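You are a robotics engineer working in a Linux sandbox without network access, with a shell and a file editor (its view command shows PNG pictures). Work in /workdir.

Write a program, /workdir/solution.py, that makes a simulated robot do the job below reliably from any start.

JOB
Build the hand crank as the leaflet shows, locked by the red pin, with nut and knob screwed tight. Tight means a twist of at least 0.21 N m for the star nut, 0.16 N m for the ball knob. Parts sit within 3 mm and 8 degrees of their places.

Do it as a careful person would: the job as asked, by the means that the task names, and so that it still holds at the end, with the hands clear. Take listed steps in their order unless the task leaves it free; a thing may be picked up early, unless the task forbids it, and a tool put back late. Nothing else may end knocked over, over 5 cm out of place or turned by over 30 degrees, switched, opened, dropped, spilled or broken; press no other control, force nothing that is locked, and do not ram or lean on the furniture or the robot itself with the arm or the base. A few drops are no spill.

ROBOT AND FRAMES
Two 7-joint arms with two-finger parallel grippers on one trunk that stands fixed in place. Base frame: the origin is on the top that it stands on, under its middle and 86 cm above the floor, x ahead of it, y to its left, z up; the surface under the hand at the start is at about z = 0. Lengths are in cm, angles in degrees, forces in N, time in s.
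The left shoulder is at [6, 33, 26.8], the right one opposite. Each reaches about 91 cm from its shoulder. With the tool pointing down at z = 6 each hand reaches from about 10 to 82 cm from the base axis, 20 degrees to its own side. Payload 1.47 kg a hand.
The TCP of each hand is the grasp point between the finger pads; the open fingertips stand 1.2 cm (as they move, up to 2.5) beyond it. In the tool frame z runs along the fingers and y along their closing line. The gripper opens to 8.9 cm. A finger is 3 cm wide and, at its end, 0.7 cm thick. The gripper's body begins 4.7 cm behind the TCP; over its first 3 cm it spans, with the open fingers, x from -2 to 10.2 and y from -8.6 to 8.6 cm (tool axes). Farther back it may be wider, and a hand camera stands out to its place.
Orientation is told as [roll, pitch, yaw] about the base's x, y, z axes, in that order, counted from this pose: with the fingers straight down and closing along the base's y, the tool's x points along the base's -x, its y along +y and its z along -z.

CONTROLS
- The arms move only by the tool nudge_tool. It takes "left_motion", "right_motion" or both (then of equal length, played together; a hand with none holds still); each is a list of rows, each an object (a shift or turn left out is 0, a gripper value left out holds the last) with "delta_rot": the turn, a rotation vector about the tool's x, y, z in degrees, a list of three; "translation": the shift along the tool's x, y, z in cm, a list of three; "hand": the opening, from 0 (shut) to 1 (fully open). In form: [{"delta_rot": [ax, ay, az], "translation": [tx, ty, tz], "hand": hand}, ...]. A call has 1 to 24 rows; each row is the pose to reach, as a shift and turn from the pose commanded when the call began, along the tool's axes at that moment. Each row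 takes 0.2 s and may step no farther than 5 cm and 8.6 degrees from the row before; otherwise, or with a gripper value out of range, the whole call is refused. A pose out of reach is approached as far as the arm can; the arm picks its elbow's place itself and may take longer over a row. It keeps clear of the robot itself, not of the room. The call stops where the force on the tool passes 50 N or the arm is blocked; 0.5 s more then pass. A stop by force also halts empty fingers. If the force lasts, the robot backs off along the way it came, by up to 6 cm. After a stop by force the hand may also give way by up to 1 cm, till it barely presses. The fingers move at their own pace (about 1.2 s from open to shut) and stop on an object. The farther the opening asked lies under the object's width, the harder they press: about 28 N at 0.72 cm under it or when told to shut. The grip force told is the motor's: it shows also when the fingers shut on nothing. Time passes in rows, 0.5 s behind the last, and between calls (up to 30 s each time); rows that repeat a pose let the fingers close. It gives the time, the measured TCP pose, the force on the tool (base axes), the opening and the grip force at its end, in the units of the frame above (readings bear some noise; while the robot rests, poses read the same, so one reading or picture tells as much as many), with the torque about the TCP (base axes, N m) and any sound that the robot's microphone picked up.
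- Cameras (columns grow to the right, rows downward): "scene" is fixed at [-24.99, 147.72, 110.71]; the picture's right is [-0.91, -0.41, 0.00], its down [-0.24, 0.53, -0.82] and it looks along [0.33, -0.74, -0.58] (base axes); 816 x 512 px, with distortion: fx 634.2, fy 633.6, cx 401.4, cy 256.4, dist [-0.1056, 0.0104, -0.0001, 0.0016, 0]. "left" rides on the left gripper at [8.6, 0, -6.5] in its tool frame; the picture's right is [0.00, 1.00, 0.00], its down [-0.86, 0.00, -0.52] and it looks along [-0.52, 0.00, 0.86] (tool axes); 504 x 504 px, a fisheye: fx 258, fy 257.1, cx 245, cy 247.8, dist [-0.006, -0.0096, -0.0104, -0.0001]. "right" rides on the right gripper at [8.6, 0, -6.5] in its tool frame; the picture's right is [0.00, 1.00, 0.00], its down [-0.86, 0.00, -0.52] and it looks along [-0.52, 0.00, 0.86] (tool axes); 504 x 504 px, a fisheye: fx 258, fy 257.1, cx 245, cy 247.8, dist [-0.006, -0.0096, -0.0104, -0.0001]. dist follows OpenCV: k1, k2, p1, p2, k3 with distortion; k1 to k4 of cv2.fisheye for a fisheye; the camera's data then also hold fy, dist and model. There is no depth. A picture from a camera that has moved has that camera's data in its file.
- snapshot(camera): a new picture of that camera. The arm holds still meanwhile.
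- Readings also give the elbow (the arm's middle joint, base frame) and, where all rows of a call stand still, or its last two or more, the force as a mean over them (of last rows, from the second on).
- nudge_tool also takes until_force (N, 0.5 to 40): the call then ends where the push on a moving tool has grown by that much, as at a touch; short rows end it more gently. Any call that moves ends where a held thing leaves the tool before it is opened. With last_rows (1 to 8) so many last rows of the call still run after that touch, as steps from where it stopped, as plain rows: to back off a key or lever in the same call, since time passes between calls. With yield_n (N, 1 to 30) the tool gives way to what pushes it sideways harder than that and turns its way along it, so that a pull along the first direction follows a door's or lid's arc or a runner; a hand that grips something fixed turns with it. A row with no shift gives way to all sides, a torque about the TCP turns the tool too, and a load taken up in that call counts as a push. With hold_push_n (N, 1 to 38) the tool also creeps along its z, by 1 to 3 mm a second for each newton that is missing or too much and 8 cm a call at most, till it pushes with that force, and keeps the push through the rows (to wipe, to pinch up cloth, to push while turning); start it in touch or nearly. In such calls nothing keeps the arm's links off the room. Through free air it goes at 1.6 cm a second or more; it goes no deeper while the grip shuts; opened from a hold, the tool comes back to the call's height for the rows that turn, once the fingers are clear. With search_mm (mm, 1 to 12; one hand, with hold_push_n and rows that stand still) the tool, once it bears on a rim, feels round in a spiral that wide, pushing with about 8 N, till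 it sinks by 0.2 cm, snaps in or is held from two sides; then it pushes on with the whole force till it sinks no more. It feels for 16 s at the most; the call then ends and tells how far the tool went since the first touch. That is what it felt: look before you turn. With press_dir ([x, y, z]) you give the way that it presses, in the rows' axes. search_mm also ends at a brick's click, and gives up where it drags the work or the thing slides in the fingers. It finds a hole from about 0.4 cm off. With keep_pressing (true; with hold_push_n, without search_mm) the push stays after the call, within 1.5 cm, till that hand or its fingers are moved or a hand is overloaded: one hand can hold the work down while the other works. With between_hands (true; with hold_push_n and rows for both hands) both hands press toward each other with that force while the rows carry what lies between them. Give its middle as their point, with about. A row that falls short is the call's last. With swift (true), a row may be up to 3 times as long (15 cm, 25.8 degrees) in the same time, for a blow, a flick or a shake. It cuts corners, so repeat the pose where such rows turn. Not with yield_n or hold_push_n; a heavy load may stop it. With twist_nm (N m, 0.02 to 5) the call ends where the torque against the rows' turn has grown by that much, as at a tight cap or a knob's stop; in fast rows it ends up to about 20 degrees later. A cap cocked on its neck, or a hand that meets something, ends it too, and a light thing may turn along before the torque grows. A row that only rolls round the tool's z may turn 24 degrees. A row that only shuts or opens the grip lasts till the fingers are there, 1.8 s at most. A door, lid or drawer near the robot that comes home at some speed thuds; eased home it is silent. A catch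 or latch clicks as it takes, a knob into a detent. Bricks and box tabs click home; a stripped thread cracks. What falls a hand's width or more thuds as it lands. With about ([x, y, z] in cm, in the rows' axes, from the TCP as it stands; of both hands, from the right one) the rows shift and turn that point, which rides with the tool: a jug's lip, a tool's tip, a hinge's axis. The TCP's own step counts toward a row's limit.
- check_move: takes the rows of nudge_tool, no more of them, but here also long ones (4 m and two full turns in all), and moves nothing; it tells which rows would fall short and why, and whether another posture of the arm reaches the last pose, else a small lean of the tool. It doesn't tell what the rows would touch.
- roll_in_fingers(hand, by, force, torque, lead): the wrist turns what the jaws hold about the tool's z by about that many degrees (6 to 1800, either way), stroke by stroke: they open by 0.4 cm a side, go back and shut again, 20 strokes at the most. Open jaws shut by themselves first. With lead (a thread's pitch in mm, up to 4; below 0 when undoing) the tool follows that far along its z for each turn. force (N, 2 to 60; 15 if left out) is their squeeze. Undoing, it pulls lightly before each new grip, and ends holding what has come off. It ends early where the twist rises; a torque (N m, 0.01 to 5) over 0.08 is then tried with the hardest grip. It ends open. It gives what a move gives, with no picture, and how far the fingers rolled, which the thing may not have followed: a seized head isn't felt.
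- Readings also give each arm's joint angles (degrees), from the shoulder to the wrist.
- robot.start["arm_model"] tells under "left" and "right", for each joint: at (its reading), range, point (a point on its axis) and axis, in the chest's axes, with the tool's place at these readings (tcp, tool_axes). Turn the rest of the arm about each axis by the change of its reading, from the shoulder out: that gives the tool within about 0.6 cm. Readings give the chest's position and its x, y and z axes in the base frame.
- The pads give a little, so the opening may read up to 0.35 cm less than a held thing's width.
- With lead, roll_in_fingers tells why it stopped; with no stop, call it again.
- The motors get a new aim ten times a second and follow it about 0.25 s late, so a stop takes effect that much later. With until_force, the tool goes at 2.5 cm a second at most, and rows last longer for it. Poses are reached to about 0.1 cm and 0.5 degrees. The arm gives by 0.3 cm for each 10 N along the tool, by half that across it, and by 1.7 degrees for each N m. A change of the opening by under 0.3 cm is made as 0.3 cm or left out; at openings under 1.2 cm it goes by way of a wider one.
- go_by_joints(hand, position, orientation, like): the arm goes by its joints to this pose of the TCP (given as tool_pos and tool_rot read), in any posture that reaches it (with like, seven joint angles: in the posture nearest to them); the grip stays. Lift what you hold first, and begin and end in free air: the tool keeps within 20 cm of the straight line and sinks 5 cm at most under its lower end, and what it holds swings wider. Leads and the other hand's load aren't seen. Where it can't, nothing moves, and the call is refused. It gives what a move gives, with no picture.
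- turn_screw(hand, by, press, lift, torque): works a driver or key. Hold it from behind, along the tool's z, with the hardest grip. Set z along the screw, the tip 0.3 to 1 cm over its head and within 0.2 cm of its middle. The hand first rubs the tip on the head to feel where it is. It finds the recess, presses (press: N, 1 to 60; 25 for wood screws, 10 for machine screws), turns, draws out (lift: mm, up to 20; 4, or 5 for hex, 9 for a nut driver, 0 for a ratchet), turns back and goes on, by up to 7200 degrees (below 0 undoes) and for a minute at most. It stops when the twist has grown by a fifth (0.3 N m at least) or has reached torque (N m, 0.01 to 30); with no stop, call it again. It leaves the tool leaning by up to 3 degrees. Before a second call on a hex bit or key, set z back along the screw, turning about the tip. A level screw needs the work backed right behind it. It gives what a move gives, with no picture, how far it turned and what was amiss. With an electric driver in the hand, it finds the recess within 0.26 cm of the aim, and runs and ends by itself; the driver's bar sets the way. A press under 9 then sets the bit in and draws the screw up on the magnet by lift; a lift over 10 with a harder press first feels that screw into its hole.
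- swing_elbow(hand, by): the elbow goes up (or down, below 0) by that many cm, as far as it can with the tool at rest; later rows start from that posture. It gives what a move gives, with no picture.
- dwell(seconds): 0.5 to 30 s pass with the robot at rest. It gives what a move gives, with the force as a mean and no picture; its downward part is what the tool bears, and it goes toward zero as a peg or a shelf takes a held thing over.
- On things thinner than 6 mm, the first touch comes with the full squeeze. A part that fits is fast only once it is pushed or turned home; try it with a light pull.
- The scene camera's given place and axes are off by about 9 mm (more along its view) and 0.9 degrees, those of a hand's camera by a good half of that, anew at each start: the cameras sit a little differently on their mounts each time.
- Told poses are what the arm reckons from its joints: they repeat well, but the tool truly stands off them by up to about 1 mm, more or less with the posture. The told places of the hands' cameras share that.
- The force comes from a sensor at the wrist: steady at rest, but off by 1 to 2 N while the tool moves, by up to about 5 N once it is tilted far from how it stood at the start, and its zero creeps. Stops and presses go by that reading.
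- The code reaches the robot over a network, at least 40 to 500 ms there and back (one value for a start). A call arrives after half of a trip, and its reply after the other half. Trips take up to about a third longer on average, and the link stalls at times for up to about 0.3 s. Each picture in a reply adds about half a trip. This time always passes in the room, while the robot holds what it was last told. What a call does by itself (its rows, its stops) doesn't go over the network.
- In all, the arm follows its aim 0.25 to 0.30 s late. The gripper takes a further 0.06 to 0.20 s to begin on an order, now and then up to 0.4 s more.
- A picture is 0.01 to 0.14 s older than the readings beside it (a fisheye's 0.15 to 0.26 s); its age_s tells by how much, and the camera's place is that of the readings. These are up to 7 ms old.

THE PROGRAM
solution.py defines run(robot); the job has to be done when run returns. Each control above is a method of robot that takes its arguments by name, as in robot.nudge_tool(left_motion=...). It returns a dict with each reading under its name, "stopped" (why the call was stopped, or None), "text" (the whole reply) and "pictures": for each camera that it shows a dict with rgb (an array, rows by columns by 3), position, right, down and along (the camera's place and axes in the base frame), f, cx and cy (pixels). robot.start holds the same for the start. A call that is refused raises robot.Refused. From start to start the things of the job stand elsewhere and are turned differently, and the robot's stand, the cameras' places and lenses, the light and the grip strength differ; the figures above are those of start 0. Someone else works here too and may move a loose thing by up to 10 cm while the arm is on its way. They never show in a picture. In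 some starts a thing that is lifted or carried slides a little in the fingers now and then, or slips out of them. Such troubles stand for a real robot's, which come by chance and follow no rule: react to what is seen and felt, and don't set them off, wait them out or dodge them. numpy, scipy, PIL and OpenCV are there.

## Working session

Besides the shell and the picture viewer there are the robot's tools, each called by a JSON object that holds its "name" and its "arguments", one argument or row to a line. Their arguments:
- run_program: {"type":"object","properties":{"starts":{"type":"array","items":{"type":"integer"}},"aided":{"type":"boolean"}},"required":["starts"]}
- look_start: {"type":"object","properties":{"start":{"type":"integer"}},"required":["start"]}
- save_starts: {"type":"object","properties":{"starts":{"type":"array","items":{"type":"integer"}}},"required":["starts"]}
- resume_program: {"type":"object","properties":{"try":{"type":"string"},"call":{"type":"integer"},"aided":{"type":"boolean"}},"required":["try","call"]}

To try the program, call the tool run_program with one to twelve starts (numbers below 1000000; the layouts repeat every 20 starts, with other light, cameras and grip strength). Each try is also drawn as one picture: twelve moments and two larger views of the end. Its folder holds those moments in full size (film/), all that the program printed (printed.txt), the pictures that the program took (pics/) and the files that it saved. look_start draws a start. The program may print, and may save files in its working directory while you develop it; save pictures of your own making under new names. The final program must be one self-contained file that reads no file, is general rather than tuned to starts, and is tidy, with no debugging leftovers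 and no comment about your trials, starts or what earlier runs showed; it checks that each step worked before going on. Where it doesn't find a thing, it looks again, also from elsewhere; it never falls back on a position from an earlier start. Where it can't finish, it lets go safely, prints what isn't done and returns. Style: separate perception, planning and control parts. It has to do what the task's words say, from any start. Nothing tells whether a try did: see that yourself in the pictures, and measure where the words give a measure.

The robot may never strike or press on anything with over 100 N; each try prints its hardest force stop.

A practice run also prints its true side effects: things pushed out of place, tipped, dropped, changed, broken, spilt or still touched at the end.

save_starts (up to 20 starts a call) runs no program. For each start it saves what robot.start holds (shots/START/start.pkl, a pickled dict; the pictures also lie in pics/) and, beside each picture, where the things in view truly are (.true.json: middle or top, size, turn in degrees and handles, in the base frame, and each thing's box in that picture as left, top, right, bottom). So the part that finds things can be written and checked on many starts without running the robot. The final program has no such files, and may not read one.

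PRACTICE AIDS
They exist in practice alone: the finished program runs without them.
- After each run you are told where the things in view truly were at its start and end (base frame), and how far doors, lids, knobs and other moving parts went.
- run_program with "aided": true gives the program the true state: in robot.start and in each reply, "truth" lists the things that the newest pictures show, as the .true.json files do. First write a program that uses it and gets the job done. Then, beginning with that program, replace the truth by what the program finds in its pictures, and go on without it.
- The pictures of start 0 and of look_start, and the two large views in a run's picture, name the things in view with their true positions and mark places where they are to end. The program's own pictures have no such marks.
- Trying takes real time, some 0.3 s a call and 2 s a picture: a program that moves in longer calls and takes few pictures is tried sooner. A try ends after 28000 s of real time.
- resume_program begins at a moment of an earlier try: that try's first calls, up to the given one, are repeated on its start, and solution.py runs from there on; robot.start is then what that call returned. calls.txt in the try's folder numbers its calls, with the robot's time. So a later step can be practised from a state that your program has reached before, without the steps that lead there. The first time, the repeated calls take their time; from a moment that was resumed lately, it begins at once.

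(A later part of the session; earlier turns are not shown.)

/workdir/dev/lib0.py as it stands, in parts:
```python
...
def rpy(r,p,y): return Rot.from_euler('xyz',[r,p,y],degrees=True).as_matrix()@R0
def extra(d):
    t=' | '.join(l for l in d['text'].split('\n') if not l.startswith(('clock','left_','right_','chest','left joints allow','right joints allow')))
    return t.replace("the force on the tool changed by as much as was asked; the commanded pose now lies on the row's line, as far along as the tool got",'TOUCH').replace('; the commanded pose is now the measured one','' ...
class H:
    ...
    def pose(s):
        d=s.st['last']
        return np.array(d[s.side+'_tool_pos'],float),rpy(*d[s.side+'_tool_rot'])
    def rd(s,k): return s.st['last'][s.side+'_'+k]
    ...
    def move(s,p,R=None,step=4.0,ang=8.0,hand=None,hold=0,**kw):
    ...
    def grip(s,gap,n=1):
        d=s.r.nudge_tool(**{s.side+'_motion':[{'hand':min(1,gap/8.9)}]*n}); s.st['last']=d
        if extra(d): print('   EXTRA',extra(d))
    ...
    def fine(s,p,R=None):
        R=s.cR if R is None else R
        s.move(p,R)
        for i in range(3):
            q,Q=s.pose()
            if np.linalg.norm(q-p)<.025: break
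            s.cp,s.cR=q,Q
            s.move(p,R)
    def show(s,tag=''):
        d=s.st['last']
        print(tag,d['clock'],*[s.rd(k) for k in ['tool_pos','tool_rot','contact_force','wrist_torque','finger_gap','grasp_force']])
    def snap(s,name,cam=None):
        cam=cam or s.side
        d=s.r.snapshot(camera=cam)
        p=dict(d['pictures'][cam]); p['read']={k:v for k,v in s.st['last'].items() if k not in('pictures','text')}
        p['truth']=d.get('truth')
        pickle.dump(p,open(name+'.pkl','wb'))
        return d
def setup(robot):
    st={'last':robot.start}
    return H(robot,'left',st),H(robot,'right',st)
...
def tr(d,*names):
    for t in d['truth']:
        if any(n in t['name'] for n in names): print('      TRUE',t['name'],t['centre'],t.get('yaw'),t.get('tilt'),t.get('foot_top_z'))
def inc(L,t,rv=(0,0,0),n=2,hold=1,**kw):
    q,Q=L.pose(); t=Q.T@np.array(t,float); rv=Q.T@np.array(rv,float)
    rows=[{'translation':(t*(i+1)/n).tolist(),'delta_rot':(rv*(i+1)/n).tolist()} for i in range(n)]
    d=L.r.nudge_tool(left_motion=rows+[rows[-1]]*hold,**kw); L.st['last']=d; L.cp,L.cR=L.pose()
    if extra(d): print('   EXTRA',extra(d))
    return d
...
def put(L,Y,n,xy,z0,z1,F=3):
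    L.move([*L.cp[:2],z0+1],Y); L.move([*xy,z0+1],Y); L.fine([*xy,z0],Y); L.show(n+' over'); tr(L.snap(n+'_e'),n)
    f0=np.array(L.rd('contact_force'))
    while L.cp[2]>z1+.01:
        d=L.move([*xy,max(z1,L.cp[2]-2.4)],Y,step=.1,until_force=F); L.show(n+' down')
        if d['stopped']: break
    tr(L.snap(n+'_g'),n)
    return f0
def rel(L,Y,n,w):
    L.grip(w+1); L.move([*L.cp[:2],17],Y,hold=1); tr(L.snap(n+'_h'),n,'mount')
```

```bash
cd /workdir; for n in 006 007 008 009 010 011; do echo "=== $n"; sed -n '/^def run/,$p' runs/${n}_start1/solution.py | cut -c1-200 | head -24; grep -v EXTRA runs/${n}_start1/printed.txt | cut -c1-125 | head -22; done
```

```text
=== 006
def run(robot):
    L,R=setup(robot)
    Y=rpy(0,0,-90)
    L.move([36.5,26.2,19],rpy(0,-2,-90)); L.move([36.3,26.,17],rpy(0,0,-90)); L.show()
    L.cp,L.cR=L.pose()
    L.move([36.3,26,15.7],Y,step=.1);L.show(); tr(L.snap('a'),'sprock','bush')
    for k in range(12):
        L.move(L.cp-[0,0,.2],step=.1); L.show('push')
        if L.rd('contact_force')[2]>5: break
    tr(L.snap('a'),'sprock','bush')
    L.call('nudge_tool',left_motion=[{}]*8,hold_push_n=15); L.show('15')
    L.call('nudge_tool',left_motion=[{'delta_rot':[0,0,a]} for a in (3,6,3,0,-3,-6,-3,0)*2],hold_push_n=15); L.show('15 twist')
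    tr(L.snap('a'),'sprock','bush')
    L.call('nudge_tool',left_motion=[{'delta_rot':[0,0,a]} for a in (3,6,3,0,-3,-6,-3,0)*2],hold_push_n=15,yield_n=1); L.show('15 twist yield')
    tr(L.snap('a'),'sprock','bush')
    L.call('nudge_tool',left_motion=[{}]*16,hold_push_n=30,yield_n=1); L.show('30 yield')
    tr(L.snap('a'),'sprock','bush')
 141.2 [36.3, 25.98, 16.99] [-0.2, -0.3, -90.0] [0.3, 0.4, -1.5] [-0.06, 0.05, 0.0] 2.4 27.8
 144.5 [36.28, 26.01, 15.61] [0.2, 0.2, -90.0] [0.0, 0.3, -1.6] [-0.05, 0.02, 0.0] 2.4 28.0
      TRUE brass bushing [36.3, 26.0, 8.9] -90.0 0 [7.0, 10.8]
      TRUE chain sprocket [36.3, 26.0, 12.9] -90.0 0 [11.0, 14.8]
push 145.8 [36.32, 26.01, 15.51] [0.3, 0.2, -90.1] [0.1, 0.0, -1.4] [0.0, 0.02, 0.0] 2.4 27.8
push 146.9 [36.36, 26.0, 15.47] [0.2, 0.2, -90.1] [-1.1, 0.2, 2.9] [0.01, 0.06, -0.01] 2.4 28.4
push 148.0 [36.39, 25.99, 15.47] [0.1, 0.2, -90.1] [-2.8, 0.6, 7.6] [0.03, 0.2, -0.01] 2.4 28.5
      TRUE brass bushing [36.3, 26.0, 8.9] -90.0 0 [7.0, 10.8]
      TRUE chain sprocket [36.4, 26.0, 12.6] -90.0 0 [10.8, 14.5]
    nudge_tool 
15 150.5 [36.43, 25.97, 15.44] [0.2, 0.2, -90.1] [-3.5, 1.3, 13.0] [0.06, 0.28, -0.02] 2.4 28.3
    nudge_tool 
15 twist 154.4 [36.62, 25.91, 15.44] [0.5, 0.0, -89.9] [-0.3, -0.5, 12.5] [-0.05, 0.13, 0.06] 2.4 27.9
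      TRUE brass bushing [36.3, 26.0, 8.9] -92.0 0 [7.0, 10.8]
      TRUE chain sprocket [36.6, 25.9, 12.6] -90.0 0 [10.8, 14.5]
    nudge_tool 
15 twist yield 158.5 [36.62, 25.93, 15.44] [0.4, 0.0, -89.8] [-0.4, -0.1, 12.2] [-0.04, 0.08, 0.04] 2.4 27.9
      TRUE brass bushing [36.3, 26.0, 8.9] -91.0 0 [7.0, 10.8]
      TRUE chain sprocket [36.6, 25.9, 12.6] -90.0 0 [10.8, 14.5]
    nudge_tool 
30 yield 162.6 [36.61, 25.94, 15.19] [0.2, -0.1, -90.5] [1.0, -1.3, 27.7] [-0.11, 0.09, 0.01] 2.4 28.3
      TRUE brass bushing [36.3, 26.0, 8.9] -91.0 0 [7.0, 10.8]
=== 007
def run(robot):
    L,R=setup(robot)
    Y=rpy(0,0,-90)
    L.grip(3.2); L.call('dwell',seconds=2); tr(L.snap('a'),'sprock','bush')
    L.grip(0); L.show()
    L.move(L.cp+[0,0,.5],step=.1);L.show('lifted'); tr(L.snap('b'),'sprock','bush')
    L.move(L.cp-[0,0,.5],step=.1);L.show('back'); tr(L.snap('b'),'sprock','bush')
    p=L.cp.copy()
    for k,a in enumerate((-95,-100,-105,-110,-115,-120,-105,-90)):
        L.move(p-[0,0,.15*(k+1)],rpy(0,0,a),step=.1,ang=3);L.show(f'turn {a}'); tr(L.snap('c'),'sprock','bush')
    dwell 
      TRUE brass bushing [36.3, 26.0, 8.9] -90.0 0 [7.0, 10.8]
      TRUE chain sprocket [36.3, 26.0, 11.8] -90.0 1 [9.9, 13.7]
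 154.6 [36.23, 26.0, 14.57] [0.4, 0.5, -90.0] [0.3, 0.1, -0.3] [-0.01, 0.05, 0.0] 2.4 27.5
lifted 156.3 [36.21, 26.0, 14.98] [0.4, 0.5, -90.0] [0.1, 0.3, -2.0] [-0.04, 0.03, 0.0] 2.4 28.3
      TRUE brass bushing [36.3, 26.0, 9.3] -90.0 0 [7.4, 11.2]
      TRUE chain sprocket [36.3, 26.0, 12.2] -90.0 1 [10.3, 14.1]
back 158.2 [36.26, 26.03, 14.57] [0.4, 0.5, -90.0] [-0.4, 0.1, -0.8] [0.0, 0.01, -0.01] 2.4 28.3
      TRUE brass bushing [36.3, 26.0, 8.9] -90.0 0 [7.0, 10.8]
      TRUE chain sprocket [36.3, 26.0, 11.7] -90.0 1 [9.8, 13.6]
turn -95 159.6 [36.29, 26.05, 14.59] [-0.1, -0.1, -95.1] [-1.8, 0.8, 5.4] [0.0, 0.14, 0.02] 2.4 27.7
      TRUE brass bushing [36.3, 26.0, 8.9] -95.0 0 [7.0, 10.8]
      TRUE chain sprocket [36.3, 26.0, 11.8] -95.0 0 [9.9, 13.6]
turn -100 160.9 [36.31, 26.05, 14.58] [-0.3, -0.1, -100.1] [-2.6, 1.3, 7.0] [-0.05, 0.2, 0.04] 2.4 28.3
      TRUE brass bushing [36.3, 26.0, 8.9] -99.0 0 [7.0, 10.8]
      TRUE chain sprocket [36.3, 26.0, 11.7] -100.0 0 [9.9, 13.6]
turn -105 162.2 [36.33, 26.01, 14.51] [-0.2, 0.0, -105.2] [-2.6, 1.4, 8.4] [-0.01, 0.11, 0.03] 2.4 28.2
      TRUE brass bushing [36.3, 26.0, 8.9] -102.0 0 [7.0, 10.8]
      TRUE chain sprocket [36.3, 26.0, 11.7] -105.0 0 [9.8, 13.5]
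turn -110 163.5 [36.38, 25.99, 14.41] [0.1, -0.1, -110.1] [-3.1, 1.6, 10.2] [0.03, 0.22, 0.06] 2.4 28.1
      TRUE brass bushing [36.3, 26.0, 8.9] -104.0 0 [7.0, 10.8]
      TRUE chain sprocket [36.4, 26.0, 11.6] -110.0 0 [9.7, 13.5]
=== 008
def run(robot):
    L,R=setup(robot)
    Y=rpy(0,0,-90)
    for F in (10,20,30,38):
        L.call('nudge_tool',left_motion=[{}]*12,hold_push_n=F); L.show(f'{F}')
        for k in range(2):
            f=np.array(L.rd('contact_force')); t=L.cR.T@np.array([f[0],f[1],0])*.02
            d=robot.nudge_tool(left_motion=[{'translation':[t[0],t[1],0]}]*10,hold_push_n=F); L.st['last']=d; L.show(f'  {F} relief')
        tr(L.snap('a'),'sprock')
    nudge_tool 
10 152.0 [36.37, 26.0, 14.43] [0.4, 0.5, -90.0] [-3.5, 0.9, 8.0] [0.04, 0.13, -0.01] 2.4 28.0
  10 relief 154.7 [36.35, 26.01, 14.43] [0.7, 0.4, -90.1] [-1.7, -0.8, 8.7] [-0.02, 0.04, 0.0] 2.4 26.9
  10 relief 157.4 [36.36, 26.0, 14.42] [0.7, 0.5, -90.0] [-1.7, 1.8, 9.0] [0.06, 0.04, 0.0] 2.4 27.8
      TRUE chain sprocket [36.4, 26.0, 11.6] -90.0 1 [9.7, 13.5]
    nudge_tool 
20 160.7 [36.4, 25.99, 14.25] [0.4, 0.4, -90.1] [-5.7, 3.3, 18.4] [-0.07, 0.3, -0.04] 2.4 28.6
  20 relief 163.3 [36.4, 26.01, 14.24] [0.7, 0.2, -90.1] [-1.8, 1.5, 18.2] [-0.03, 0.22, 0.0] 2.4 28.0
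  20 relief 166.0 [36.4, 26.01, 14.23] [0.8, 0.1, -90.1] [-1.8, 1.5, 18.1] [-0.06, 0.18, 0.0] 2.4 27.6
      TRUE chain sprocket [36.4, 26.0, 11.4] -90.0 0 [9.6, 13.3]
    nudge_tool 
30 169.3 [36.45, 26.01, 14.01] [0.5, 0.1, -90.2] [-6.2, -0.1, 27.4] [-0.1, 0.45, 0.02] 2.4 28.4
  30 relief 172.0 [36.43, 26.01, 14.0] [0.9, 0.1, -90.2] [-3.0, 0.6, 28.2] [-0.07, 0.36, -0.02] 2.4 28.1
  30 relief 174.7 [36.44, 26.01, 13.99] [1.0, 0.1, -90.2] [-2.8, 0.7, 28.3] [-0.09, 0.36, 0.0] 2.4 27.2
      TRUE chain sprocket [36.5, 26.0, 11.4] -90.0 0 [9.5, 13.2]
    nudge_tool 
38 178.0 [36.46, 26.01, 13.96] [0.8, 0.1, -90.2] [-6.4, 1.6, 35.4] [-0.12, 0.53, 0.02] 2.4 27.8
  38 relief 180.6 [36.45, 26.03, 13.95] [1.1, 0.1, -90.1] [-2.8, 2.5, 35.4] [-0.08, 0.46, -0.02] 2.4 28.0
  38 relief 183.3 [36.44, 26.03, 13.93] [1.2, 0.1, -90.2] [-2.6, -0.5, 35.0] [-0.09, 0.43, 0.01] 2.4 28.5
      TRUE chain sprocket [36.5, 26.0, 11.3] -90.0 0 [9.5, 13.2]
=== 009
def run(robot):
    L,R=setup(robot)
    Y=rpy(0,0,-90)
    L.move([36.5,26.2,19],rpy(0,-2,-90)); L.move([36.3,26.,17],rpy(0,0,-90))
    L.cp,L.cR=L.pose()
    L.move([36.36,26.06,15.7],Y,step=.2);L.show()
    L.call('nudge_tool',left_motion=[{}]*3,hold_push_n=3,search_mm=3); L.show('search'); tr(L.snap('a'),'sprock','bush')
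    L.grip(3.2); L.call('dwell',seconds=2); tr(L.snap('a'),'sprock','bush')
 143.3 [36.37, 26.06, 15.68] [0.2, 0.2, -90.0] [0.1, 0.0, -1.2] [0.01, 0.02, 0.02] 2.4 28.0
    nudge_tool the left tool went since the first touch: [-0.13, -0.01, -0.44]
search 160.8 [36.29, 26.07, 15.02] [0.0, 0.0, -90.6] [1.5, -1.5, 3.5] [-0.14, 0.01, 0.0] 2.4 27.6
      TRUE brass bushing [36.3, 26.0, 8.9] -90.0 0 [7.0, 10.8]
      TRUE chain sprocket [36.3, 26.0, 12.2] -91.0 0 [10.4, 14.1]
    dwell 
      TRUE brass bushing [36.3, 26.0, 8.9] -90.0 0 [7.0, 10.8]
      TRUE chain sprocket [36.3, 26.0, 12.2] -90.0 0 [10.4, 14.1]
=== 010
def run(robot):
    L,R=setup(robot)
    Y=rpy(0,0,-90)
    L.grip(0)
    def go(tag,rows,F=10,**kw):
        q,Q=L.pose()
        d=robot.nudge_tool(left_motion=rows,hold_push_n=F,**kw); L.st['last']=d; L.show(tag+extra(d))
    go('still',[{}]*10)
    for dx,dy in ((0,-.3),(.3,.3),(-.6,0),(.3,0)):
        go(f'side {dx} {dy}',[{'translation':[dx,dy,0]}]*8)
    go('turn',[{'delta_rot':[0,0,4*(i+1)]} for i in range(22)])
    go('turn back',[{'delta_rot':[0,0,-4*(i+1)]} for i in range(22)])
    for A in (.7,1.5,1.5):
        go(f'wobble {A}',[{'delta_rot':[A*np.cos(i*np.pi/4),A*np.sin(i*np.pi/4),0]} for i in range(22)]+[{}]*2,about=[0,0,4])
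    tr(L.snap('a'),'sprock','bush')
still 169.7 [36.37, 26.02, 14.96] [-0.2, 0.1, -90.4] [-2.5, 0.4, 10.6] [-0.14, 0.26, 0.0] 2.4 27.7
side 0 -0.3 172.0 [36.28, 25.98, 14.78] [0.2, 0.2, -90.4] [0.2, 0.6, 10.2] [-0.01, 0.11, 0.03] 2.4 27.9
side 0.3 0.3 174.3 [36.38, 26.14, 14.67] [-0.1, -0.2, -90.4] [-2.0, -3.1, 8.5] [-0.23, 0.11, -0.01] 2.4 27.9
side -0.6 0 176.5 [36.39, 25.93, 14.67] [-0.1, 0.7, -90.2] [-1.6, 7.5, 9.6] [0.28, 0.13, -0.04] 2.4 28.0
side 0.3 0 178.8 [36.42, 26.0, 14.68] [-0.1, 0.3, -90.4] [-2.1, 2.0, 11.1] [0.01, 0.22, -0.03] 2.4 28.4
turn 183.9 [36.44, 25.91, 14.32] [0.0, 0.0, -178.3] [-1.9, -2.0, 11.8] [-0.09, 0.25, 0.07] 2.4 27.3
turn back 188.9 [36.39, 26.01, 14.33] [-0.4, 0.1, -90.4] [-1.9, -0.1, 8.5] [-0.15, 0.17, -0.06] 2.4 28.1
wobble 0.7 194.4 [36.43, 26.0, 14.32] [-0.2, 0.2, -90.2] [-3.0, 1.5, 10.8] [-0.05, 0.15, -0.01] 2.4 27.2
wobble 1.5 199.9 [36.47, 25.99, 14.3] [-0.1, 0.2, -90.2] [-2.2, -0.6, 8.2] [-0.07, 0.04, 0.0] 2.4 27.5
wobble 1.5 205.4 [36.47, 26.0, 14.3] [-0.1, -0.1, -90.5] [-1.8, 2.2, 9.8] [-0.05, 0.14, -0.03] 2.4 28.0
      TRUE brass bushing [36.4, 25.9, 8.9] -71.0 0 [7.0, 10.8]
      TRUE chain sprocket [36.4, 25.9, 11.5] -90.0 1 [9.6, 13.4]
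=== 011
def run(robot):
    L,R=setup(robot)
    Y=rpy(0,0,-90)
    L.grip(3.2); L.call('dwell',seconds=2); tr(L.snap('a'),'sprock','bush')
    L.grip(0)
    for k in range(16):
        L.move(L.cp-[.08,-.02,.15],step=.1); L.show('push')
        if L.rd('contact_force')[2]>33: break
    tr(L.snap('a'),'sprock','bush')
    dwell 
      TRUE brass bushing [36.2, 26.0, 8.9] -89.0 0 [7.0, 10.8]
      TRUE chain sprocket [36.2, 26.0, 10.6] -91.0 0 [8.8, 12.5]
push 221.3 [36.14, 26.04, 13.45] [-0.1, -0.2, -91.1] [2.9, -1.5, 1.2] [-0.12, 0.04, 0.0] 2.4 28.0
push 222.4 [36.13, 26.04, 13.44] [0.0, -0.2, -91.1] [2.9, -1.3, 4.9] [-0.12, 0.05, 0.01] 2.4 28.3
push 223.5 [36.12, 26.04, 13.44] [0.2, -0.1, -91.1] [3.2, -0.4, 7.8] [-0.09, 0.01, 0.01] 2.4 27.7
push 224.5 [36.11, 26.03, 13.44] [0.4, -0.1, -91.1] [4.2, 0.2, 9.5] [-0.04, 0.02, 0.0] 2.4 27.9
push 225.6 [36.1, 26.06, 13.41] [0.4, -0.2, -91.2] [3.4, -1.4, 11.0] [-0.13, -0.01, 0.01] 2.4 28.2
push 226.7 [36.1, 26.07, 13.32] [0.6, -0.2, -91.2] [4.2, -1.2, 12.2] [-0.12, -0.05, 0.0] 2.4 28.2
push 227.8 [36.08, 26.09, 13.23] [0.8, -0.2, -91.2] [6.4, -0.8, 12.8] [-0.08, -0.03, 0.01] 2.4 27.7
push 228.8 [36.08, 26.09, 13.15] [1.0, -0.1, -91.1] [7.4, -0.3, 13.6] [-0.06, -0.12, 0.02] 2.4 28.2
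push 229.9 [36.09, 26.12, 13.04] [1.0, -0.1, -91.2] [7.4, -0.3, 14.1] [-0.03, -0.12, 0.01] 2.4 28.0
push 231.0 [36.07, 26.1, 12.95] [1.2, -0.1, -91.1] [9.4, 0.2, 14.7] [-0.01, -0.15, 0.02] 2.4 28.4
push 232.1 [36.06, 26.1, 12.94] [1.4, -0.2, -91.2] [11.2, -1.6, 14.8] [-0.08, -0.18, 0.01] 2.4 27.8
push 233.1 [36.05, 26.1, 12.86] [1.5, -0.2, -91.2] [12.6, -0.9, 15.8] [-0.07, -0.18, 0.0] 2.4 28.5
push 234.2 [36.07, 26.11, 12.64] [1.6, -0.2, -91.2] [11.9, -1.1, 15.7] [-0.03, -0.21, 0.0] 2.4 28.1
push 235.3 [36.06, 26.11, 12.6] [1.7, -0.2, -91.2] [13.4, -0.3, 16.3] [0.01, -0.23, 0.0] 2.4 27.6
push 236.3 [36.05, 26.11, 12.55] [2.0, -0.3, -91.3] [14.6, -2.1, 17.8] [-0.05, -0.23, 0.02] 2.4 28.1
push 237.4 [36.01, 26.12, 12.46] [2.2, -0.3, -91.3] [16.7, -1.6, 17.3] [-0.07, -0.28, 0.01] 2.4 27.9
      TRUE brass bushing [36.1, 26.1, 8.9] -89.0 1 [7.0, 10.8]
      TRUE chain sprocket [36.1, 26.1, 9.7] -91.0 2 [7.7, 11.6]
```

```bash
cd /workdir; cat > dev/e6.py <<'EOF'
def rowcall(L,rows,**kw):
    d=L.r.nudge_tool(left_motion=rows,**kw); L.st['last']=d; L.cp,L.cR=L.pose()
    if extra(d): print('   EXTRA',extra(d))
    return d
def run(robot):
    L,R=setup(robot)
    Y=rpy(0,0,-90); S=(36.3,26.0)
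    L.show('start')
    for k in range(14):
        rowcall(L,[{'translation':(Y.T@[-.08,0,0]).tolist()}]*4); L.show('x')
        if L.rd('contact_force')[0]>15: break
    tr(L.snap('x'),'sprock','bush','mount')
    for k in range(10):
        rowcall(L,[{'translation':(Y.T@[.04,0,-.15]).tolist()}]*4); L.show('z')
        if L.rd('contact_force')[2]>25: break
    tr(L.snap('x'),'sprock','bush','mount')
EOF
cat dev/lib0.py dev/e6.py > solution.py
```

```text
(no output)
```

{"name": "resume_program", "arguments": {
  "try": "015_start1",
  "call": 120,
  "aided": true
}}

```text
start 1: the program ran to its end; ended at 202 s after 24 calls; force stops 0; side effects: crank sprocket is still touched; picture: runs/017_start1/film.png
truly, at the start (base frame, cm): bronze thrust washer middle [26.8, 38.0, 4.3], turned -90.0 degrees; brass bushing middle [30.3, 45.5, 5.2], turned -90.0 degrees; chain sprocket middle [38.3, 39.0, 5.1], turned -90.0 degrees; crank arm middle [41.8, 2.2, 4.5], turned -90.0 degrees; steel top washer middle [25.8, 30.0, 4.2], turned -90.0 degrees; lock pin middle [31.3, -3.5, 6.9], turned -90.0 degrees; star nut middle [26.3, 12.0, 4.1], turned -90.0 degrees; ball knob middle [28.3, 4.0, 5.3], turned -90.0 degrees; nut middle [58.4, 41.8, 37.6], turned 102.0 degrees; wing nut middle [58.4, 32.0, 38.1], turned 102.0 degrees; plywood sample middle [30.0, 61.0, 0.6], turned 90.0 degrees; bottom third sixteen-drawer parts cabinet drawer middle [61.3, 40.2, 38.9], slid to 0.0 (shut 0.0, open 12.5); bottom right sixteen-drawer parts cabinet drawer middle [61.3, 30.5, 38.9], slid to 0.0 (shut 0.0, open 12.5); crank mount middle [36.3, 21.0, 8.1], turned -90.0 degrees; crank leaflet middle [58.0, 18.0, 13.0], turned -90.0 degrees; crank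 parts board middle [34.3, 21.0, 4.3], turned -90.0 degrees
truly, at the end (base frame, cm): bronze thrust washer middle [36.2, 26.0, 6.8], turned -89.0 degrees; brass bushing middle [36.2, 26.0, 8.9], turned -89.0 degrees; chain sprocket middle [36.1, 25.9, 11.6], turned -89.0 degrees; crank arm middle [41.8, 2.2, 4.5], turned -90.0 degrees; steel top washer middle [25.8, 30.0, 4.2], turned -90.0 degrees; lock pin middle [31.3, -3.5, 6.9], turned -90.0 degrees; star nut middle [26.3, 12.0, 4.1], turned -90.0 degrees; ball knob middle [28.3, 4.0, 5.3], turned -90.0 degrees; crank mount middle [36.2, 20.9, 8.1], turned -90.0 degrees; crank parts board middle [34.3, 21.0, 4.3], turned -90.0 degrees; crank leaflet middle [58.0, 18.0, 13.0], turned -90.0 degrees; nail middle [56.0, -25.0, 8.1], slid to 0.0 (shut 0.0, open 3.6); burred steel strip middle [41.0, -25.0, 0.3], turned 86.0 degrees; block with a started nail middle [56.0, -25.0, 3.2], turned 83.0 degrees; corded drill middle [39.1, -50.1, 3.1], turned 180.0 degrees; drill chuck middle [50.6, -43.5, 3.1], turned to 0.0 degrees (shut 0.0, open 360.0)
truly, parts that move: bottom third sixteen-drawer parts cabinet drawer slides from 0 (shut) to 125 (open) mm: 0 at the start, 0 to 0 on the way, 0 at the end; bottom right sixteen-drawer parts cabinet drawer slides from 0 (shut) to 125 (open) mm: 0 at the start, 0 to 0 on the way, 0 at the end; nail slides from 0 (shut) to 36 (open) mm: 0 at the start, 0 to 0 on the way, 0 at the end; drill chuck turns from 0 (shut) to 360 (open) degrees: 0 at the start, 0 to 0 on the way, 0 at the end
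 0.0, 18.2] [-0.03, 0.39, 0.03] 2.4 28.2
x 170.6 [36.33, 25.91, 14.76] [0.0, -0.3, -89.1] [-2.3, 0.3, 17.1] [0.0, 0.38, 0.0] 2.4 27.7
x 172.0 [36.31, 25.91, 14.76] [0.3, -0.3, -89.2] [-0.5, 0.9, 15.9] [0.02, 0.26, -0.01] 2.4 26.9
x 173.5 [36.31, 25.9, 14.76] [0.3, -0.2, -89.2] [-0.4, 0.9, 15.9] [0.03, 0.27, -0.02] 2.4 27.8
x 174.9 [36.27, 25.91, 14.75] [0.6, -0.3, -89.2] [1.1, 1.4, 14.9] [0.01, 0.12, -0.02] 2.4 28.0
x 176.4 [36.25, 25.91, 14.75] [0.7, -0.3, -89.1] [1.6, 1.5, 14.6] [0.01, 0.09, -0.03] 2.4 28.3
x 177.9 [36.19, 25.9, 14.77] [0.9, -0.3, -89.1] [3.4, 1.6, 14.1] [0.03, 0.01, -0.01] 2.4 27.8
x 179.4 [36.18, 25.9, 14.77] [0.9, -0.3, -89.1] [4.8, 1.7, 13.6] [0.05, 0.04, 0.0] 2.4 27.2
x 180.9 [36.16, 25.9, 14.77] [1.1, -0.3, -89.1] [6.9, 2.0, 12.5] [0.08, -0.06, 0.0] 2.4 28.6
x 182.3 [36.13, 25.93, 14.78] [1.4, -0.4, -89.2] [9.6, 0.0, 10.7] [0.01, -0.17, -0.04] 2.4 28.1
x 183.8 [36.02, 25.95, 14.65] [1.4, -0.5, -89.2] [7.9, 0.1, 9.0] [0.03, -0.23, -0.02] 2.4 27.5
x 185.3 [35.98, 25.94, 14.66] [1.6, -0.4, -89.1] [10.3, 2.4, 7.9] [0.09, -0.33, -0.02] 2.4 27.9
x 186.8 [35.93, 25.92, 14.67] [1.8, -0.4, -89.1] [11.0, 2.5, 7.6] [0.09, -0.41, 0.0] 2.4 27.6
x 188.2 [35.86, 25.93, 14.68] [1.9, -0.4, -89.1] [11.7, 3.1, 7.7] [0.08, -0.46, 0.0] 2.4 28.1
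x 189.7 [35.8, 25.94, 14.73] [2.0, -0.5, -89.2] [11.7, 0.4, 7.2] [0.0, -0.51, 0.0] 2.4 27.7
      TRUE brass bushing [36.0, 26.0, 9.0] -89.0 2 [7.0, 10.9]
      TRUE chain sprocket [35.9, 25.9, 12.0] -89.0 2 [10.0, 14.0]
      TRUE crank mount [36.1, 20.9, 8.2] -90.0 1 [3.2, 13.1]
z 191.4 [35.87, 25.91, 14.68] [1.8, -0.3, -89.1] [11.2, 3.5, 10.3] [0.04, -0.39, -0.02] 2.4 28.5
z 192.9 [35.96, 25.9, 14.6] [1.9, -0.3, -89.1] [10.5, 3.6, 11.7] [0.09, -0.39, -0.02] 2.4 27.9
z 194.3 [35.96, 25.92, 14.59] [1.9, -0.5, -89.2] [9.9, 1.4, 12.9] [0.01, -0.38, -0.02] 2.4 27.7
z 195.8 [35.96, 25.89, 14.52] [1.9, -0.4, -89.1] [8.0, 3.7, 16.8] [0.07, -0.34, -0.01] 2.4 27.5
z 197.3 [35.99, 25.91, 14.49] [1.7, -0.4, -89.1] [4.4, 2.0, 20.8] [0.07, -0.23, -0.01] 2.4 27.8
z 198.8 [36.0, 25.9, 14.46] [1.6, -0.2, -89.1] [2.4, 4.3, 23.8] [0.12, -0.16, 0.0] 2.4 28.3
z 200.3 [36.01, 25.88, 14.34] [1.6, -0.3, -89.1] [1.3, 3.8, 25.0] [0.1, -0.16, 0.01] 2.4 28.6
z 201.7 [36.0, 25.87, 14.29] [1.4, -0.4, -89.1] [-1.8, 1.8, 27.6] [0.0, -0.07, 0.03] 2.4 27.7
      TRUE brass bushing [36.2, 26.0, 8.9] -89.0 0 [7.0, 10.8]
      TRUE chain sprocket [36.1, 25.9, 11.6] -89.0 4 [9.5, 13.7]
      TRUE crank mount [36.2, 20.9, 8.1] -90.0 0 [3.2, 12.9]
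```

```bash
cd /workdir; cat > dev/e6.py <<'EOF'
def rowcall(L,rows,**kw):
    d=L.r.nudge_tool(left_motion=rows,**kw); L.st['last']=d; L.cp,L.cR=L.pose()
    if extra(d): print('   EXTRA',extra(d))
    return d
def press2(L,Y,f0,zend,F=26,c=3.,n=50):
    stuck=0
    rad=np.array([30.3,-7,0]); rad/=np.linalg.norm(rad)
    for k in range(n):
        f=np.array(L.rd('contact_force'))-f0; q,Q=L.pose()
        dz=min(.2,(F-f[2])*.04)
        e=Rot.from_matrix(Y@Q.T).as_rotvec(degrees=True)*.7; e[2]=0
        inc(L,np.array([f[0]*.04,f[1]*.04,-dz])-rad*dz*.4,e,about=[0,0,c],hold=2); L.show('push')
        stuck=stuck+1 if q[2]-L.pose()[0][2]<.04 and L.rd('contact_force')[2]>F-8 else 0
        if stuck>=3: break
def run(robot):
    L,R=setup(robot)
    Y=rpy(0,0,-90); S=(36.3,26.0)
    L.show('start')
    inc(L,[.1,0,.25]); L.show('unload')
    L.grip(2.9); L.show('open')
    q,Q=L.pose(); L.fine(q,Y)
    L.move(L.cp-[0,0,1],Y,step=.1,until_force=2); L.show('touch')
    L.grip(0); L.show('shut'); tr(L.snap('x'),'sprock','bush','mount')
    press2(L,Y,np.array([.2,0,-.3]),0)
    tr(L.snap('x'),'sprock','bush','mount')
EOF
cat dev/lib0.py dev/e6.py > solution.py
```

```text
(no output)
```

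{"name": "resume_program", "arguments": {
  "try": "015_start1",
  "call": 118,
  "aided": true
}}

```text
start 1: the program ran to its end; ended at 186 s after 19 calls; force stops 0; side effects: crank sprocket is still touched; picture: runs/018_start1/film.png
truly, at the start (base frame, cm): bronze thrust washer middle [26.8, 38.0, 4.3], turned -90.0 degrees; brass bushing middle [30.3, 45.5, 5.2], turned -90.0 degrees; chain sprocket middle [38.3, 39.0, 5.1], turned -90.0 degrees; crank arm middle [41.8, 2.2, 4.5], turned -90.0 degrees; steel top washer middle [25.8, 30.0, 4.2], turned -90.0 degrees; lock pin middle [31.3, -3.5, 6.9], turned -90.0 degrees; star nut middle [26.3, 12.0, 4.1], turned -90.0 degrees; ball knob middle [28.3, 4.0, 5.3], turned -90.0 degrees; nut middle [58.4, 41.8, 37.6], turned 102.0 degrees; wing nut middle [58.4, 32.0, 38.1], turned 102.0 degrees; plywood sample middle [30.0, 61.0, 0.6], turned 90.0 degrees; bottom third sixteen-drawer parts cabinet drawer middle [61.3, 40.2, 38.9], slid to 0.0 (shut 0.0, open 12.5); bottom right sixteen-drawer parts cabinet drawer middle [61.3, 30.5, 38.9], slid to 0.0 (shut 0.0, open 12.5); crank mount middle [36.3, 21.0, 8.1], turned -90.0 degrees; crank leaflet middle [58.0, 18.0, 13.0], turned -90.0 degrees; crank parts board middle [34.3, 21.0, 4.3], turned -90.0 degrees
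truly, at the end (base frame, cm): bronze thrust washer middle [36.2, 26.0, 6.8], turned -90.0 degrees; brass bushing middle [36.2, 26.0, 8.9], turned -90.0 degrees; chain sprocket middle [36.2, 26.0, 11.6], turned -90.0 degrees; crank arm middle [41.8, 2.2, 4.5], turned -90.0 degrees; steel top washer middle [25.8, 30.0, 4.2], turned -90.0 degrees; lock pin middle [31.3, -3.5, 6.9], turned -90.0 degrees; star nut middle [26.3, 12.0, 4.1], turned -90.0 degrees; ball knob middle [28.3, 4.0, 5.3], turned -90.0 degrees; crank mount middle [36.3, 21.0, 8.1], turned -90.0 degrees; crank parts board middle [34.3, 21.0, 4.3], turned -90.0 degrees; crank leaflet middle [58.0, 18.0, 13.0], turned -90.0 degrees; nail middle [56.0, -25.0, 8.1], slid to 0.0 (shut 0.0, open 3.6); burred steel strip middle [41.0, -25.0, 0.3], turned 86.0 degrees; block with a started nail middle [56.0, -25.0, 3.2], turned 83.0 degrees; corded drill middle [39.1, -50.1, 3.1], turned 180.0 degrees; drill chuck middle [50.6, -43.5, 3.1], turned to 0.0 degrees (shut 0.0, open 360.0)
truly, parts that move: bottom third sixteen-drawer parts cabinet drawer slides from 0 (shut) to 125 (open) mm: 0 at the start, 0 to 0 on the way, 0 at the end; bottom right sixteen-drawer parts cabinet drawer slides from 0 (shut) to 125 (open) mm: 0 at the start, 0 to 0 on the way, 0 at the end; nail slides from 0 (shut) to 36 (open) mm: 0 at the start, 0 to 0 on the way, 0 at the end; drill chuck turns from 0 (shut) to 360 (open) degrees: 0 at the start, 0 to 0 on the way, 0 at the end
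start 162.9 [36.25, 26.0, 14.95] [0.0, -0.5, -89.4] [-0.5, -0.7, 4.8] [-0.06, 0.1, 0.0] 2.4 27.9
unload 164.2 [36.27, 26.0, 14.95] [-0.2, -0.5, -89.3] [-0.3, -0.1, -1.0] [-0.08, 0.11, 0.0] 2.4 28.1
open 165.3 [36.28, 25.99, 14.96] [0.0, -0.2, -89.3] [-0.1, 0.2, 0.3] [-0.02, -0.02, 0.0] 2.97 0.1
   EXTRA stopped in row 6 (left hand): TOUCH
touch 169.9 [36.28, 26.07, 14.67] [-0.1, 0.0, -90.1] [0.1, 0.1, 0.8] [-0.03, 0.04, 0.0] 2.93 0.1
shut 171.2 [36.28, 26.07, 14.7] [-0.1, 0.0, -90.1] [0.3, 0.0, 1.1] [-0.04, 0.03, 0.0] 2.4 27.9
      TRUE brass bushing [36.2, 26.0, 8.9] -90.0 0 [7.0, 10.8]
      TRUE chain sprocket [36.3, 25.9, 12.1] -90.0 0 [10.2, 14.0]
      TRUE crank mount [36.3, 21.0, 8.1] -90.0 0 [3.3, 12.9]
push 172.9 [36.27, 26.06, 14.7] [0.1, 0.0, -90.1] [0.3, 0.8, 4.4] [-0.01, 0.06, 0.0] 2.4 27.6
push 174.4 [36.28, 26.05, 14.64] [0.0, 0.0, -90.1] [-0.9, 1.0, 7.8] [0.0, 0.13, 0.01] 2.4 28.1
push 175.8 [36.26, 26.07, 14.6] [0.2, -0.1, -90.2] [-0.3, -1.1, 9.7] [-0.06, 0.14, -0.01] 2.4 27.9
push 177.3 [36.26, 26.06, 14.6] [0.2, -0.1, -90.2] [-0.2, -0.2, 13.3] [-0.02, 0.22, 0.0] 2.4 27.8
push 178.8 [36.25, 26.06, 14.59] [0.4, -0.1, -90.2] [0.2, 0.7, 16.5] [-0.03, 0.26, 0.0] 2.4 27.9
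push 180.3 [36.17, 26.1, 14.17] [0.1, 0.1, -90.2] [1.9, 0.8, 12.2] [-0.12, 0.0, -0.01] 2.4 27.6
push 181.7 [36.17, 26.11, 14.17] [0.1, 0.1, -90.2] [-0.6, -1.3, 16.8] [-0.16, 0.04, -0.02] 2.4 27.7
push 183.2 [36.16, 26.11, 14.16] [0.3, 0.0, -90.2] [-0.4, -0.8, 20.2] [-0.01, -0.01, 0.01] 2.4 27.5
push 184.7 [36.14, 26.11, 14.14] [0.5, 0.0, -90.2] [-0.4, -0.4, 23.6] [0.0, -0.04, 0.0] 2.4 27.8
push 186.2 [36.15, 26.11, 14.13] [0.4, 0.0, -89.9] [0.8, -0.2, 22.7] [0.06, -0.13, -0.07] 2.4 28.0
      TRUE brass bushing [36.2, 26.0, 8.9] -90.0 0 [7.0, 10.8]
      TRUE chain sprocket [36.2, 26.0, 11.6] -90.0 0 [9.7, 13.4]
      TRUE crank mount [36.3, 21.0, 8.1] -90.0 0 [3.3, 12.9]
```

```bash
cd /workdir; python - <<'EOF'
s=open('dev/e6.py').read()
s=s[:s.index('def run')]+'''
def wob(L,A,c=3.):
    rows=[{'delta_rot':[A*min(1,(i+1)/3,(19-i)/3)*np.cos(i*np.pi/4),A*min(1,(i+1)/3,(19-i)/3)*np.sin(i*np.pi/4),0]} for i in range(20)]+[{}]*2
    rowcall(L,rows,about=[0,0,c]); L.show(f'wob {A}')
def run(robot):
    L,R=setup(robot)
    Y=rpy(0,0,-90); S=(36.3,26.0)
    L.show('start')
    for j in range(3):
        z=L.pose()[0][2]
        for A in (1,2,3,4):
            wob(L,A)
            if L.pose()[0][2]<z-.15: break
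        tr(L.snap('x'),'sprock','bush','mount')
        press2(L,Y,np.array([.2,0,-.3]),0)
        if L.pose()[0][2]<11.6: break
    tr(L.snap('x'),'sprock','bush','mount')
'''
open('dev/e6.py','w').write(s)
EOF
cat dev/lib0.py dev/e6.py > solution.py; tail -3 runs/018_start1/calls.txt
```

```text
135 184.7 s nudge_tool
136 186.2 s nudge_tool
137 186.3 s snapshot
```

{"name": "resume_program", "arguments": {
  "try": "018_start1",
  "call": 137,
  "aided": true
}}

```text
start 1: the program ran to its end; ended at 238 s after 23 calls; force stops 0; side effects: crank sprocket is still touched; picture: runs/019_start1/film.png
truly, at the start (base frame, cm): bronze thrust washer middle [26.8, 38.0, 4.3], turned -90.0 degrees; brass bushing middle [30.3, 45.5, 5.2], turned -90.0 degrees; chain sprocket middle [38.3, 39.0, 5.1], turned -90.0 degrees; crank arm middle [41.8, 2.2, 4.5], turned -90.0 degrees; steel top washer middle [25.8, 30.0, 4.2], turned -90.0 degrees; lock pin middle [31.3, -3.5, 6.9], turned -90.0 degrees; star nut middle [26.3, 12.0, 4.1], turned -90.0 degrees; ball knob middle [28.3, 4.0, 5.3], turned -90.0 degrees; nut middle [58.4, 41.8, 37.6], turned 102.0 degrees; wing nut middle [58.4, 32.0, 38.1], turned 102.0 degrees; plywood sample middle [30.0, 61.0, 0.6], turned 90.0 degrees; bottom third sixteen-drawer parts cabinet drawer middle [61.3, 40.2, 38.9], slid to 0.0 (shut 0.0, open 12.5); bottom right sixteen-drawer parts cabinet drawer middle [61.3, 30.5, 38.9], slid to 0.0 (shut 0.0, open 12.5); crank mount middle [36.3, 21.0, 8.1], turned -90.0 degrees; crank leaflet middle [58.0, 18.0, 13.0], turned -90.0 degrees; crank parts board middle [34.3, 21.0, 4.3], turned -90.0 degrees
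truly, at the end (base frame, cm): bronze thrust washer middle [36.2, 26.0, 6.8], turned -90.0 degrees; brass bushing middle [36.2, 26.0, 8.9], turned -90.0 degrees; chain sprocket middle [36.1, 26.0, 8.8], turned -90.0 degrees; crank arm middle [41.8, 2.2, 4.5], turned -90.0 degrees; steel top washer middle [25.8, 30.0, 4.2], turned -90.0 degrees; lock pin middle [31.3, -3.5, 6.9], turned -90.0 degrees; star nut middle [26.3, 12.0, 4.1], turned -90.0 degrees; ball knob middle [28.3, 4.0, 5.3], turned -90.0 degrees; crank mount middle [36.2, 21.0, 8.1], turned -90.0 degrees; crank parts board middle [34.3, 21.0, 4.3], turned -90.0 degrees; crank leaflet middle [58.0, 18.0, 13.0], turned -90.0 degrees; nail middle [56.0, -25.0, 8.1], slid to 0.0 (shut 0.0, open 3.6); burred steel strip middle [41.0, -25.0, 0.3], turned 86.0 degrees; block with a started nail middle [56.0, -25.0, 3.2], turned 83.0 degrees; corded drill middle [39.1, -50.1, 3.1], turned 180.0 degrees; drill chuck middle [50.6, -43.5, 3.1], turned to 0.0 degrees (shut 0.0, open 360.0)
truly, parts that move: bottom third sixteen-drawer parts cabinet drawer slides from 0 (shut) to 125 (open) mm: 0 at the start, 0 to 0 on the way, 0 at the end; bottom right sixteen-drawer parts cabinet drawer slides from 0 (shut) to 125 (open) mm: 0 at the start, 0 to 0 on the way, 0 at the end; nail slides from 0 (shut) to 36 (open) mm: 0 at the start, 0 to 0 on the way, 0 at the end; drill chuck turns from 0 (shut) to 360 (open) degrees: 0 at the start, 0 to 0 on the way, 0 at the end
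] [0.7, 0.6, 23.2] [-0.2, -0.08, 0.0] 2.4 28.4
wob 2 196.5 [36.14, 26.04, 14.05] [-0.2, 0.0, -89.8] [-1.0, 0.3, 24.1] [-0.06, -0.08, -0.01] 2.4 27.9
wob 3 201.6 [36.11, 26.05, 13.62] [-0.1, -0.1, -90.0] [5.5, -1.2, 11.7] [0.02, -0.21, -0.02] 2.4 27.9
      TRUE brass bushing [36.2, 26.0, 8.9] -90.0 0 [7.0, 10.8]
      TRUE chain sprocket [36.1, 25.9, 11.1] -90.0 0 [9.2, 12.9]
      TRUE crank mount [36.3, 21.0, 8.1] -90.0 0 [3.3, 12.9]
push 203.3 [36.14, 26.05, 13.41] [-0.3, -0.2, -90.0] [3.3, -1.1, 13.0] [-0.13, -0.12, -0.02] 2.4 27.9
push 204.8 [36.11, 26.04, 13.27] [0.0, 0.1, -89.9] [-0.4, 1.3, 16.7] [-0.1, -0.03, 0.0] 2.4 28.1
push 206.3 [36.11, 26.04, 13.27] [0.1, 0.1, -89.9] [-1.0, -0.2, 20.7] [-0.11, -0.01, 0.02] 2.4 27.8
push 207.7 [36.09, 26.04, 13.27] [0.4, 0.1, -89.9] [1.5, 0.8, 22.9] [-0.06, -0.03, 0.02] 2.4 27.7
push 209.2 [36.09, 26.06, 13.27] [0.4, 0.0, -89.9] [0.4, -1.8, 25.1] [0.03, -0.07, 0.01] 2.4 28.2
wob 1 214.3 [36.15, 26.09, 13.27] [0.2, -0.3, -90.2] [0.0, -1.4, 25.0] [-0.05, -0.14, -0.01] 2.4 27.9
wob 2 219.4 [36.12, 26.07, 13.27] [0.1, -0.1, -90.0] [0.2, -1.9, 25.5] [-0.05, -0.12, 0.02] 2.4 27.3
wob 3 224.4 [36.12, 26.09, 12.51] [-0.1, -0.3, -90.1] [10.8, -3.4, 5.3] [-0.06, -0.16, -0.02] 2.4 27.7
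      TRUE brass bushing [36.2, 26.0, 8.9] -89.0 0 [7.0, 10.8]
      TRUE chain sprocket [36.1, 26.0, 9.9] -90.0 0 [8.1, 11.8]
      TRUE crank mount [36.2, 21.0, 8.1] -90.0 0 [3.3, 13.0]
push 226.1 [36.16, 26.05, 12.36] [-0.6, 0.1, -90.0] [2.0, 0.4, 11.7] [-0.02, -0.03, 0.0] 2.4 27.6
push 227.7 [36.13, 26.05, 12.1] [-0.1, 0.0, -89.9] [1.4, 0.8, 11.3] [-0.03, -0.03, -0.03] 2.4 27.7
push 229.2 [36.13, 26.09, 11.94] [0.0, -0.1, -90.0] [2.0, -1.3, 11.9] [-0.07, 0.01, 0.0] 2.4 27.9
push 230.6 [36.14, 26.08, 11.72] [-0.1, 0.0, -89.9] [2.3, 0.1, 12.0] [0.04, 0.01, 0.0] 2.4 27.6
push 232.1 [36.13, 26.1, 11.58] [0.0, -0.1, -90.0] [2.4, -1.8, 11.6] [-0.04, 0.02, 0.01] 2.4 27.5
push 233.6 [36.12, 26.12, 11.4] [0.0, -0.1, -89.9] [1.2, 0.6, 13.2] [-0.07, 0.03, 0.03] 2.4 28.2
push 235.0 [36.12, 26.12, 11.39] [0.0, 0.0, -89.9] [-1.2, 1.5, 18.3] [-0.21, 0.17, -0.06] 2.4 27.6
push 236.5 [36.12, 26.12, 11.39] [0.1, 0.0, -89.9] [1.5, -0.1, 20.5] [-0.18, 0.27, -0.03] 2.4 27.0
push 238.0 [36.12, 26.12, 11.39] [0.0, 0.0, -89.9] [-0.8, 0.5, 25.5] [-0.23, 0.35, -0.02] 2.4 27.8
      TRUE brass bushing [36.2, 26.0, 8.9] -90.0 0 [7.0, 10.8]
      TRUE chain sprocket [36.1, 26.0, 8.8] -90.0 0 [7.0, 10.7]
      TRUE crank mount [36.2, 21.0, 8.1] -90.0 0 [3.3, 12.9]
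```

```bash
cd /workdir; python - <<'EOF'
s=open('dev/e6.py').read()
s=s[:s.index('def run')]
s+='''
def unload(L,Y,f0=np.zeros(3),c=3.):
    rad=np.array([30.3,-7,0]); rad/=np.linalg.norm(rad)
    for k in range(6):
        f=np.array(L.rd('contact_force'))-f0; q,Q=L.pose()
        if f[2]<2 and np.hypot(*f[:2])<2: break
        e=Rot.from_matrix(Y@Q.T).as_rotvec(degrees=True)*.7; e[2]=0
        inc(L,np.array([f[0]*.05,f[1]*.05,f[2]*.05+.03*f@rad])+rad*f[2]*.035,e,about=[0,0,c],hold=2); L.show('unload')
def pick2(L,Y,n,xy,z,w):
    L.grip(w+1.5)
    L.move([*L.cp[:2],18],Y); L.move([*xy,18],Y); L.fine([*xy,z+3],Y); L.snap(n+'_a')
    L.fine([*xy,z],Y)
    L.grip(0); L.show(n+' grip')
    L.move([*xy,z+3],Y,step=1,hold=1); tr(L.snap(n+'_d'),n)
'''
open('dev/lib1.py','w').write(s)
open('dev/e7.py','w').write('''
def run(robot):
    L,R=setup(robot)
    Y=rpy(0,0,-90); S=(36.2,26.0)
    unload(L,Y); rel(L,Y,'sprock',2.4)
    L.move([*S,20],Y); L.snap('stack_sprocket')
    pick2(L,Y,'arm',(41.8,8.0),3.45+2.35,4.4); f0=put(L,Y,'arm',S,13.2+.2+2.35,8.9+.2+2.35-.4)
    rel(L,Y,'arm',4.4); L.move([*S,20],Y); L.snap('stack_arm')
    pick2(L,Y,'steel',(25.8,30.0),3.95+2.46,3.0); f0=put(L,Y,'steel',S,13.2+2.46,10.8-.15+2.46-.4)
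    rel(L,Y,'steel',3.0); L.move([*S,20],Y); L.snap('stack_steel')
    pick2(L,Y,'star',(26.3,12.0),3.7+2.46,3.2); f0=put(L,Y,'star',S,13.2+.4+2.46,11.1+.4+2.46)
''')
EOF
cat dev/lib0.py dev/lib1.py dev/e7.py > solution.py; tail -1 runs/019_start1/calls.txt
```

```text
160 238.1 s snapshot
```

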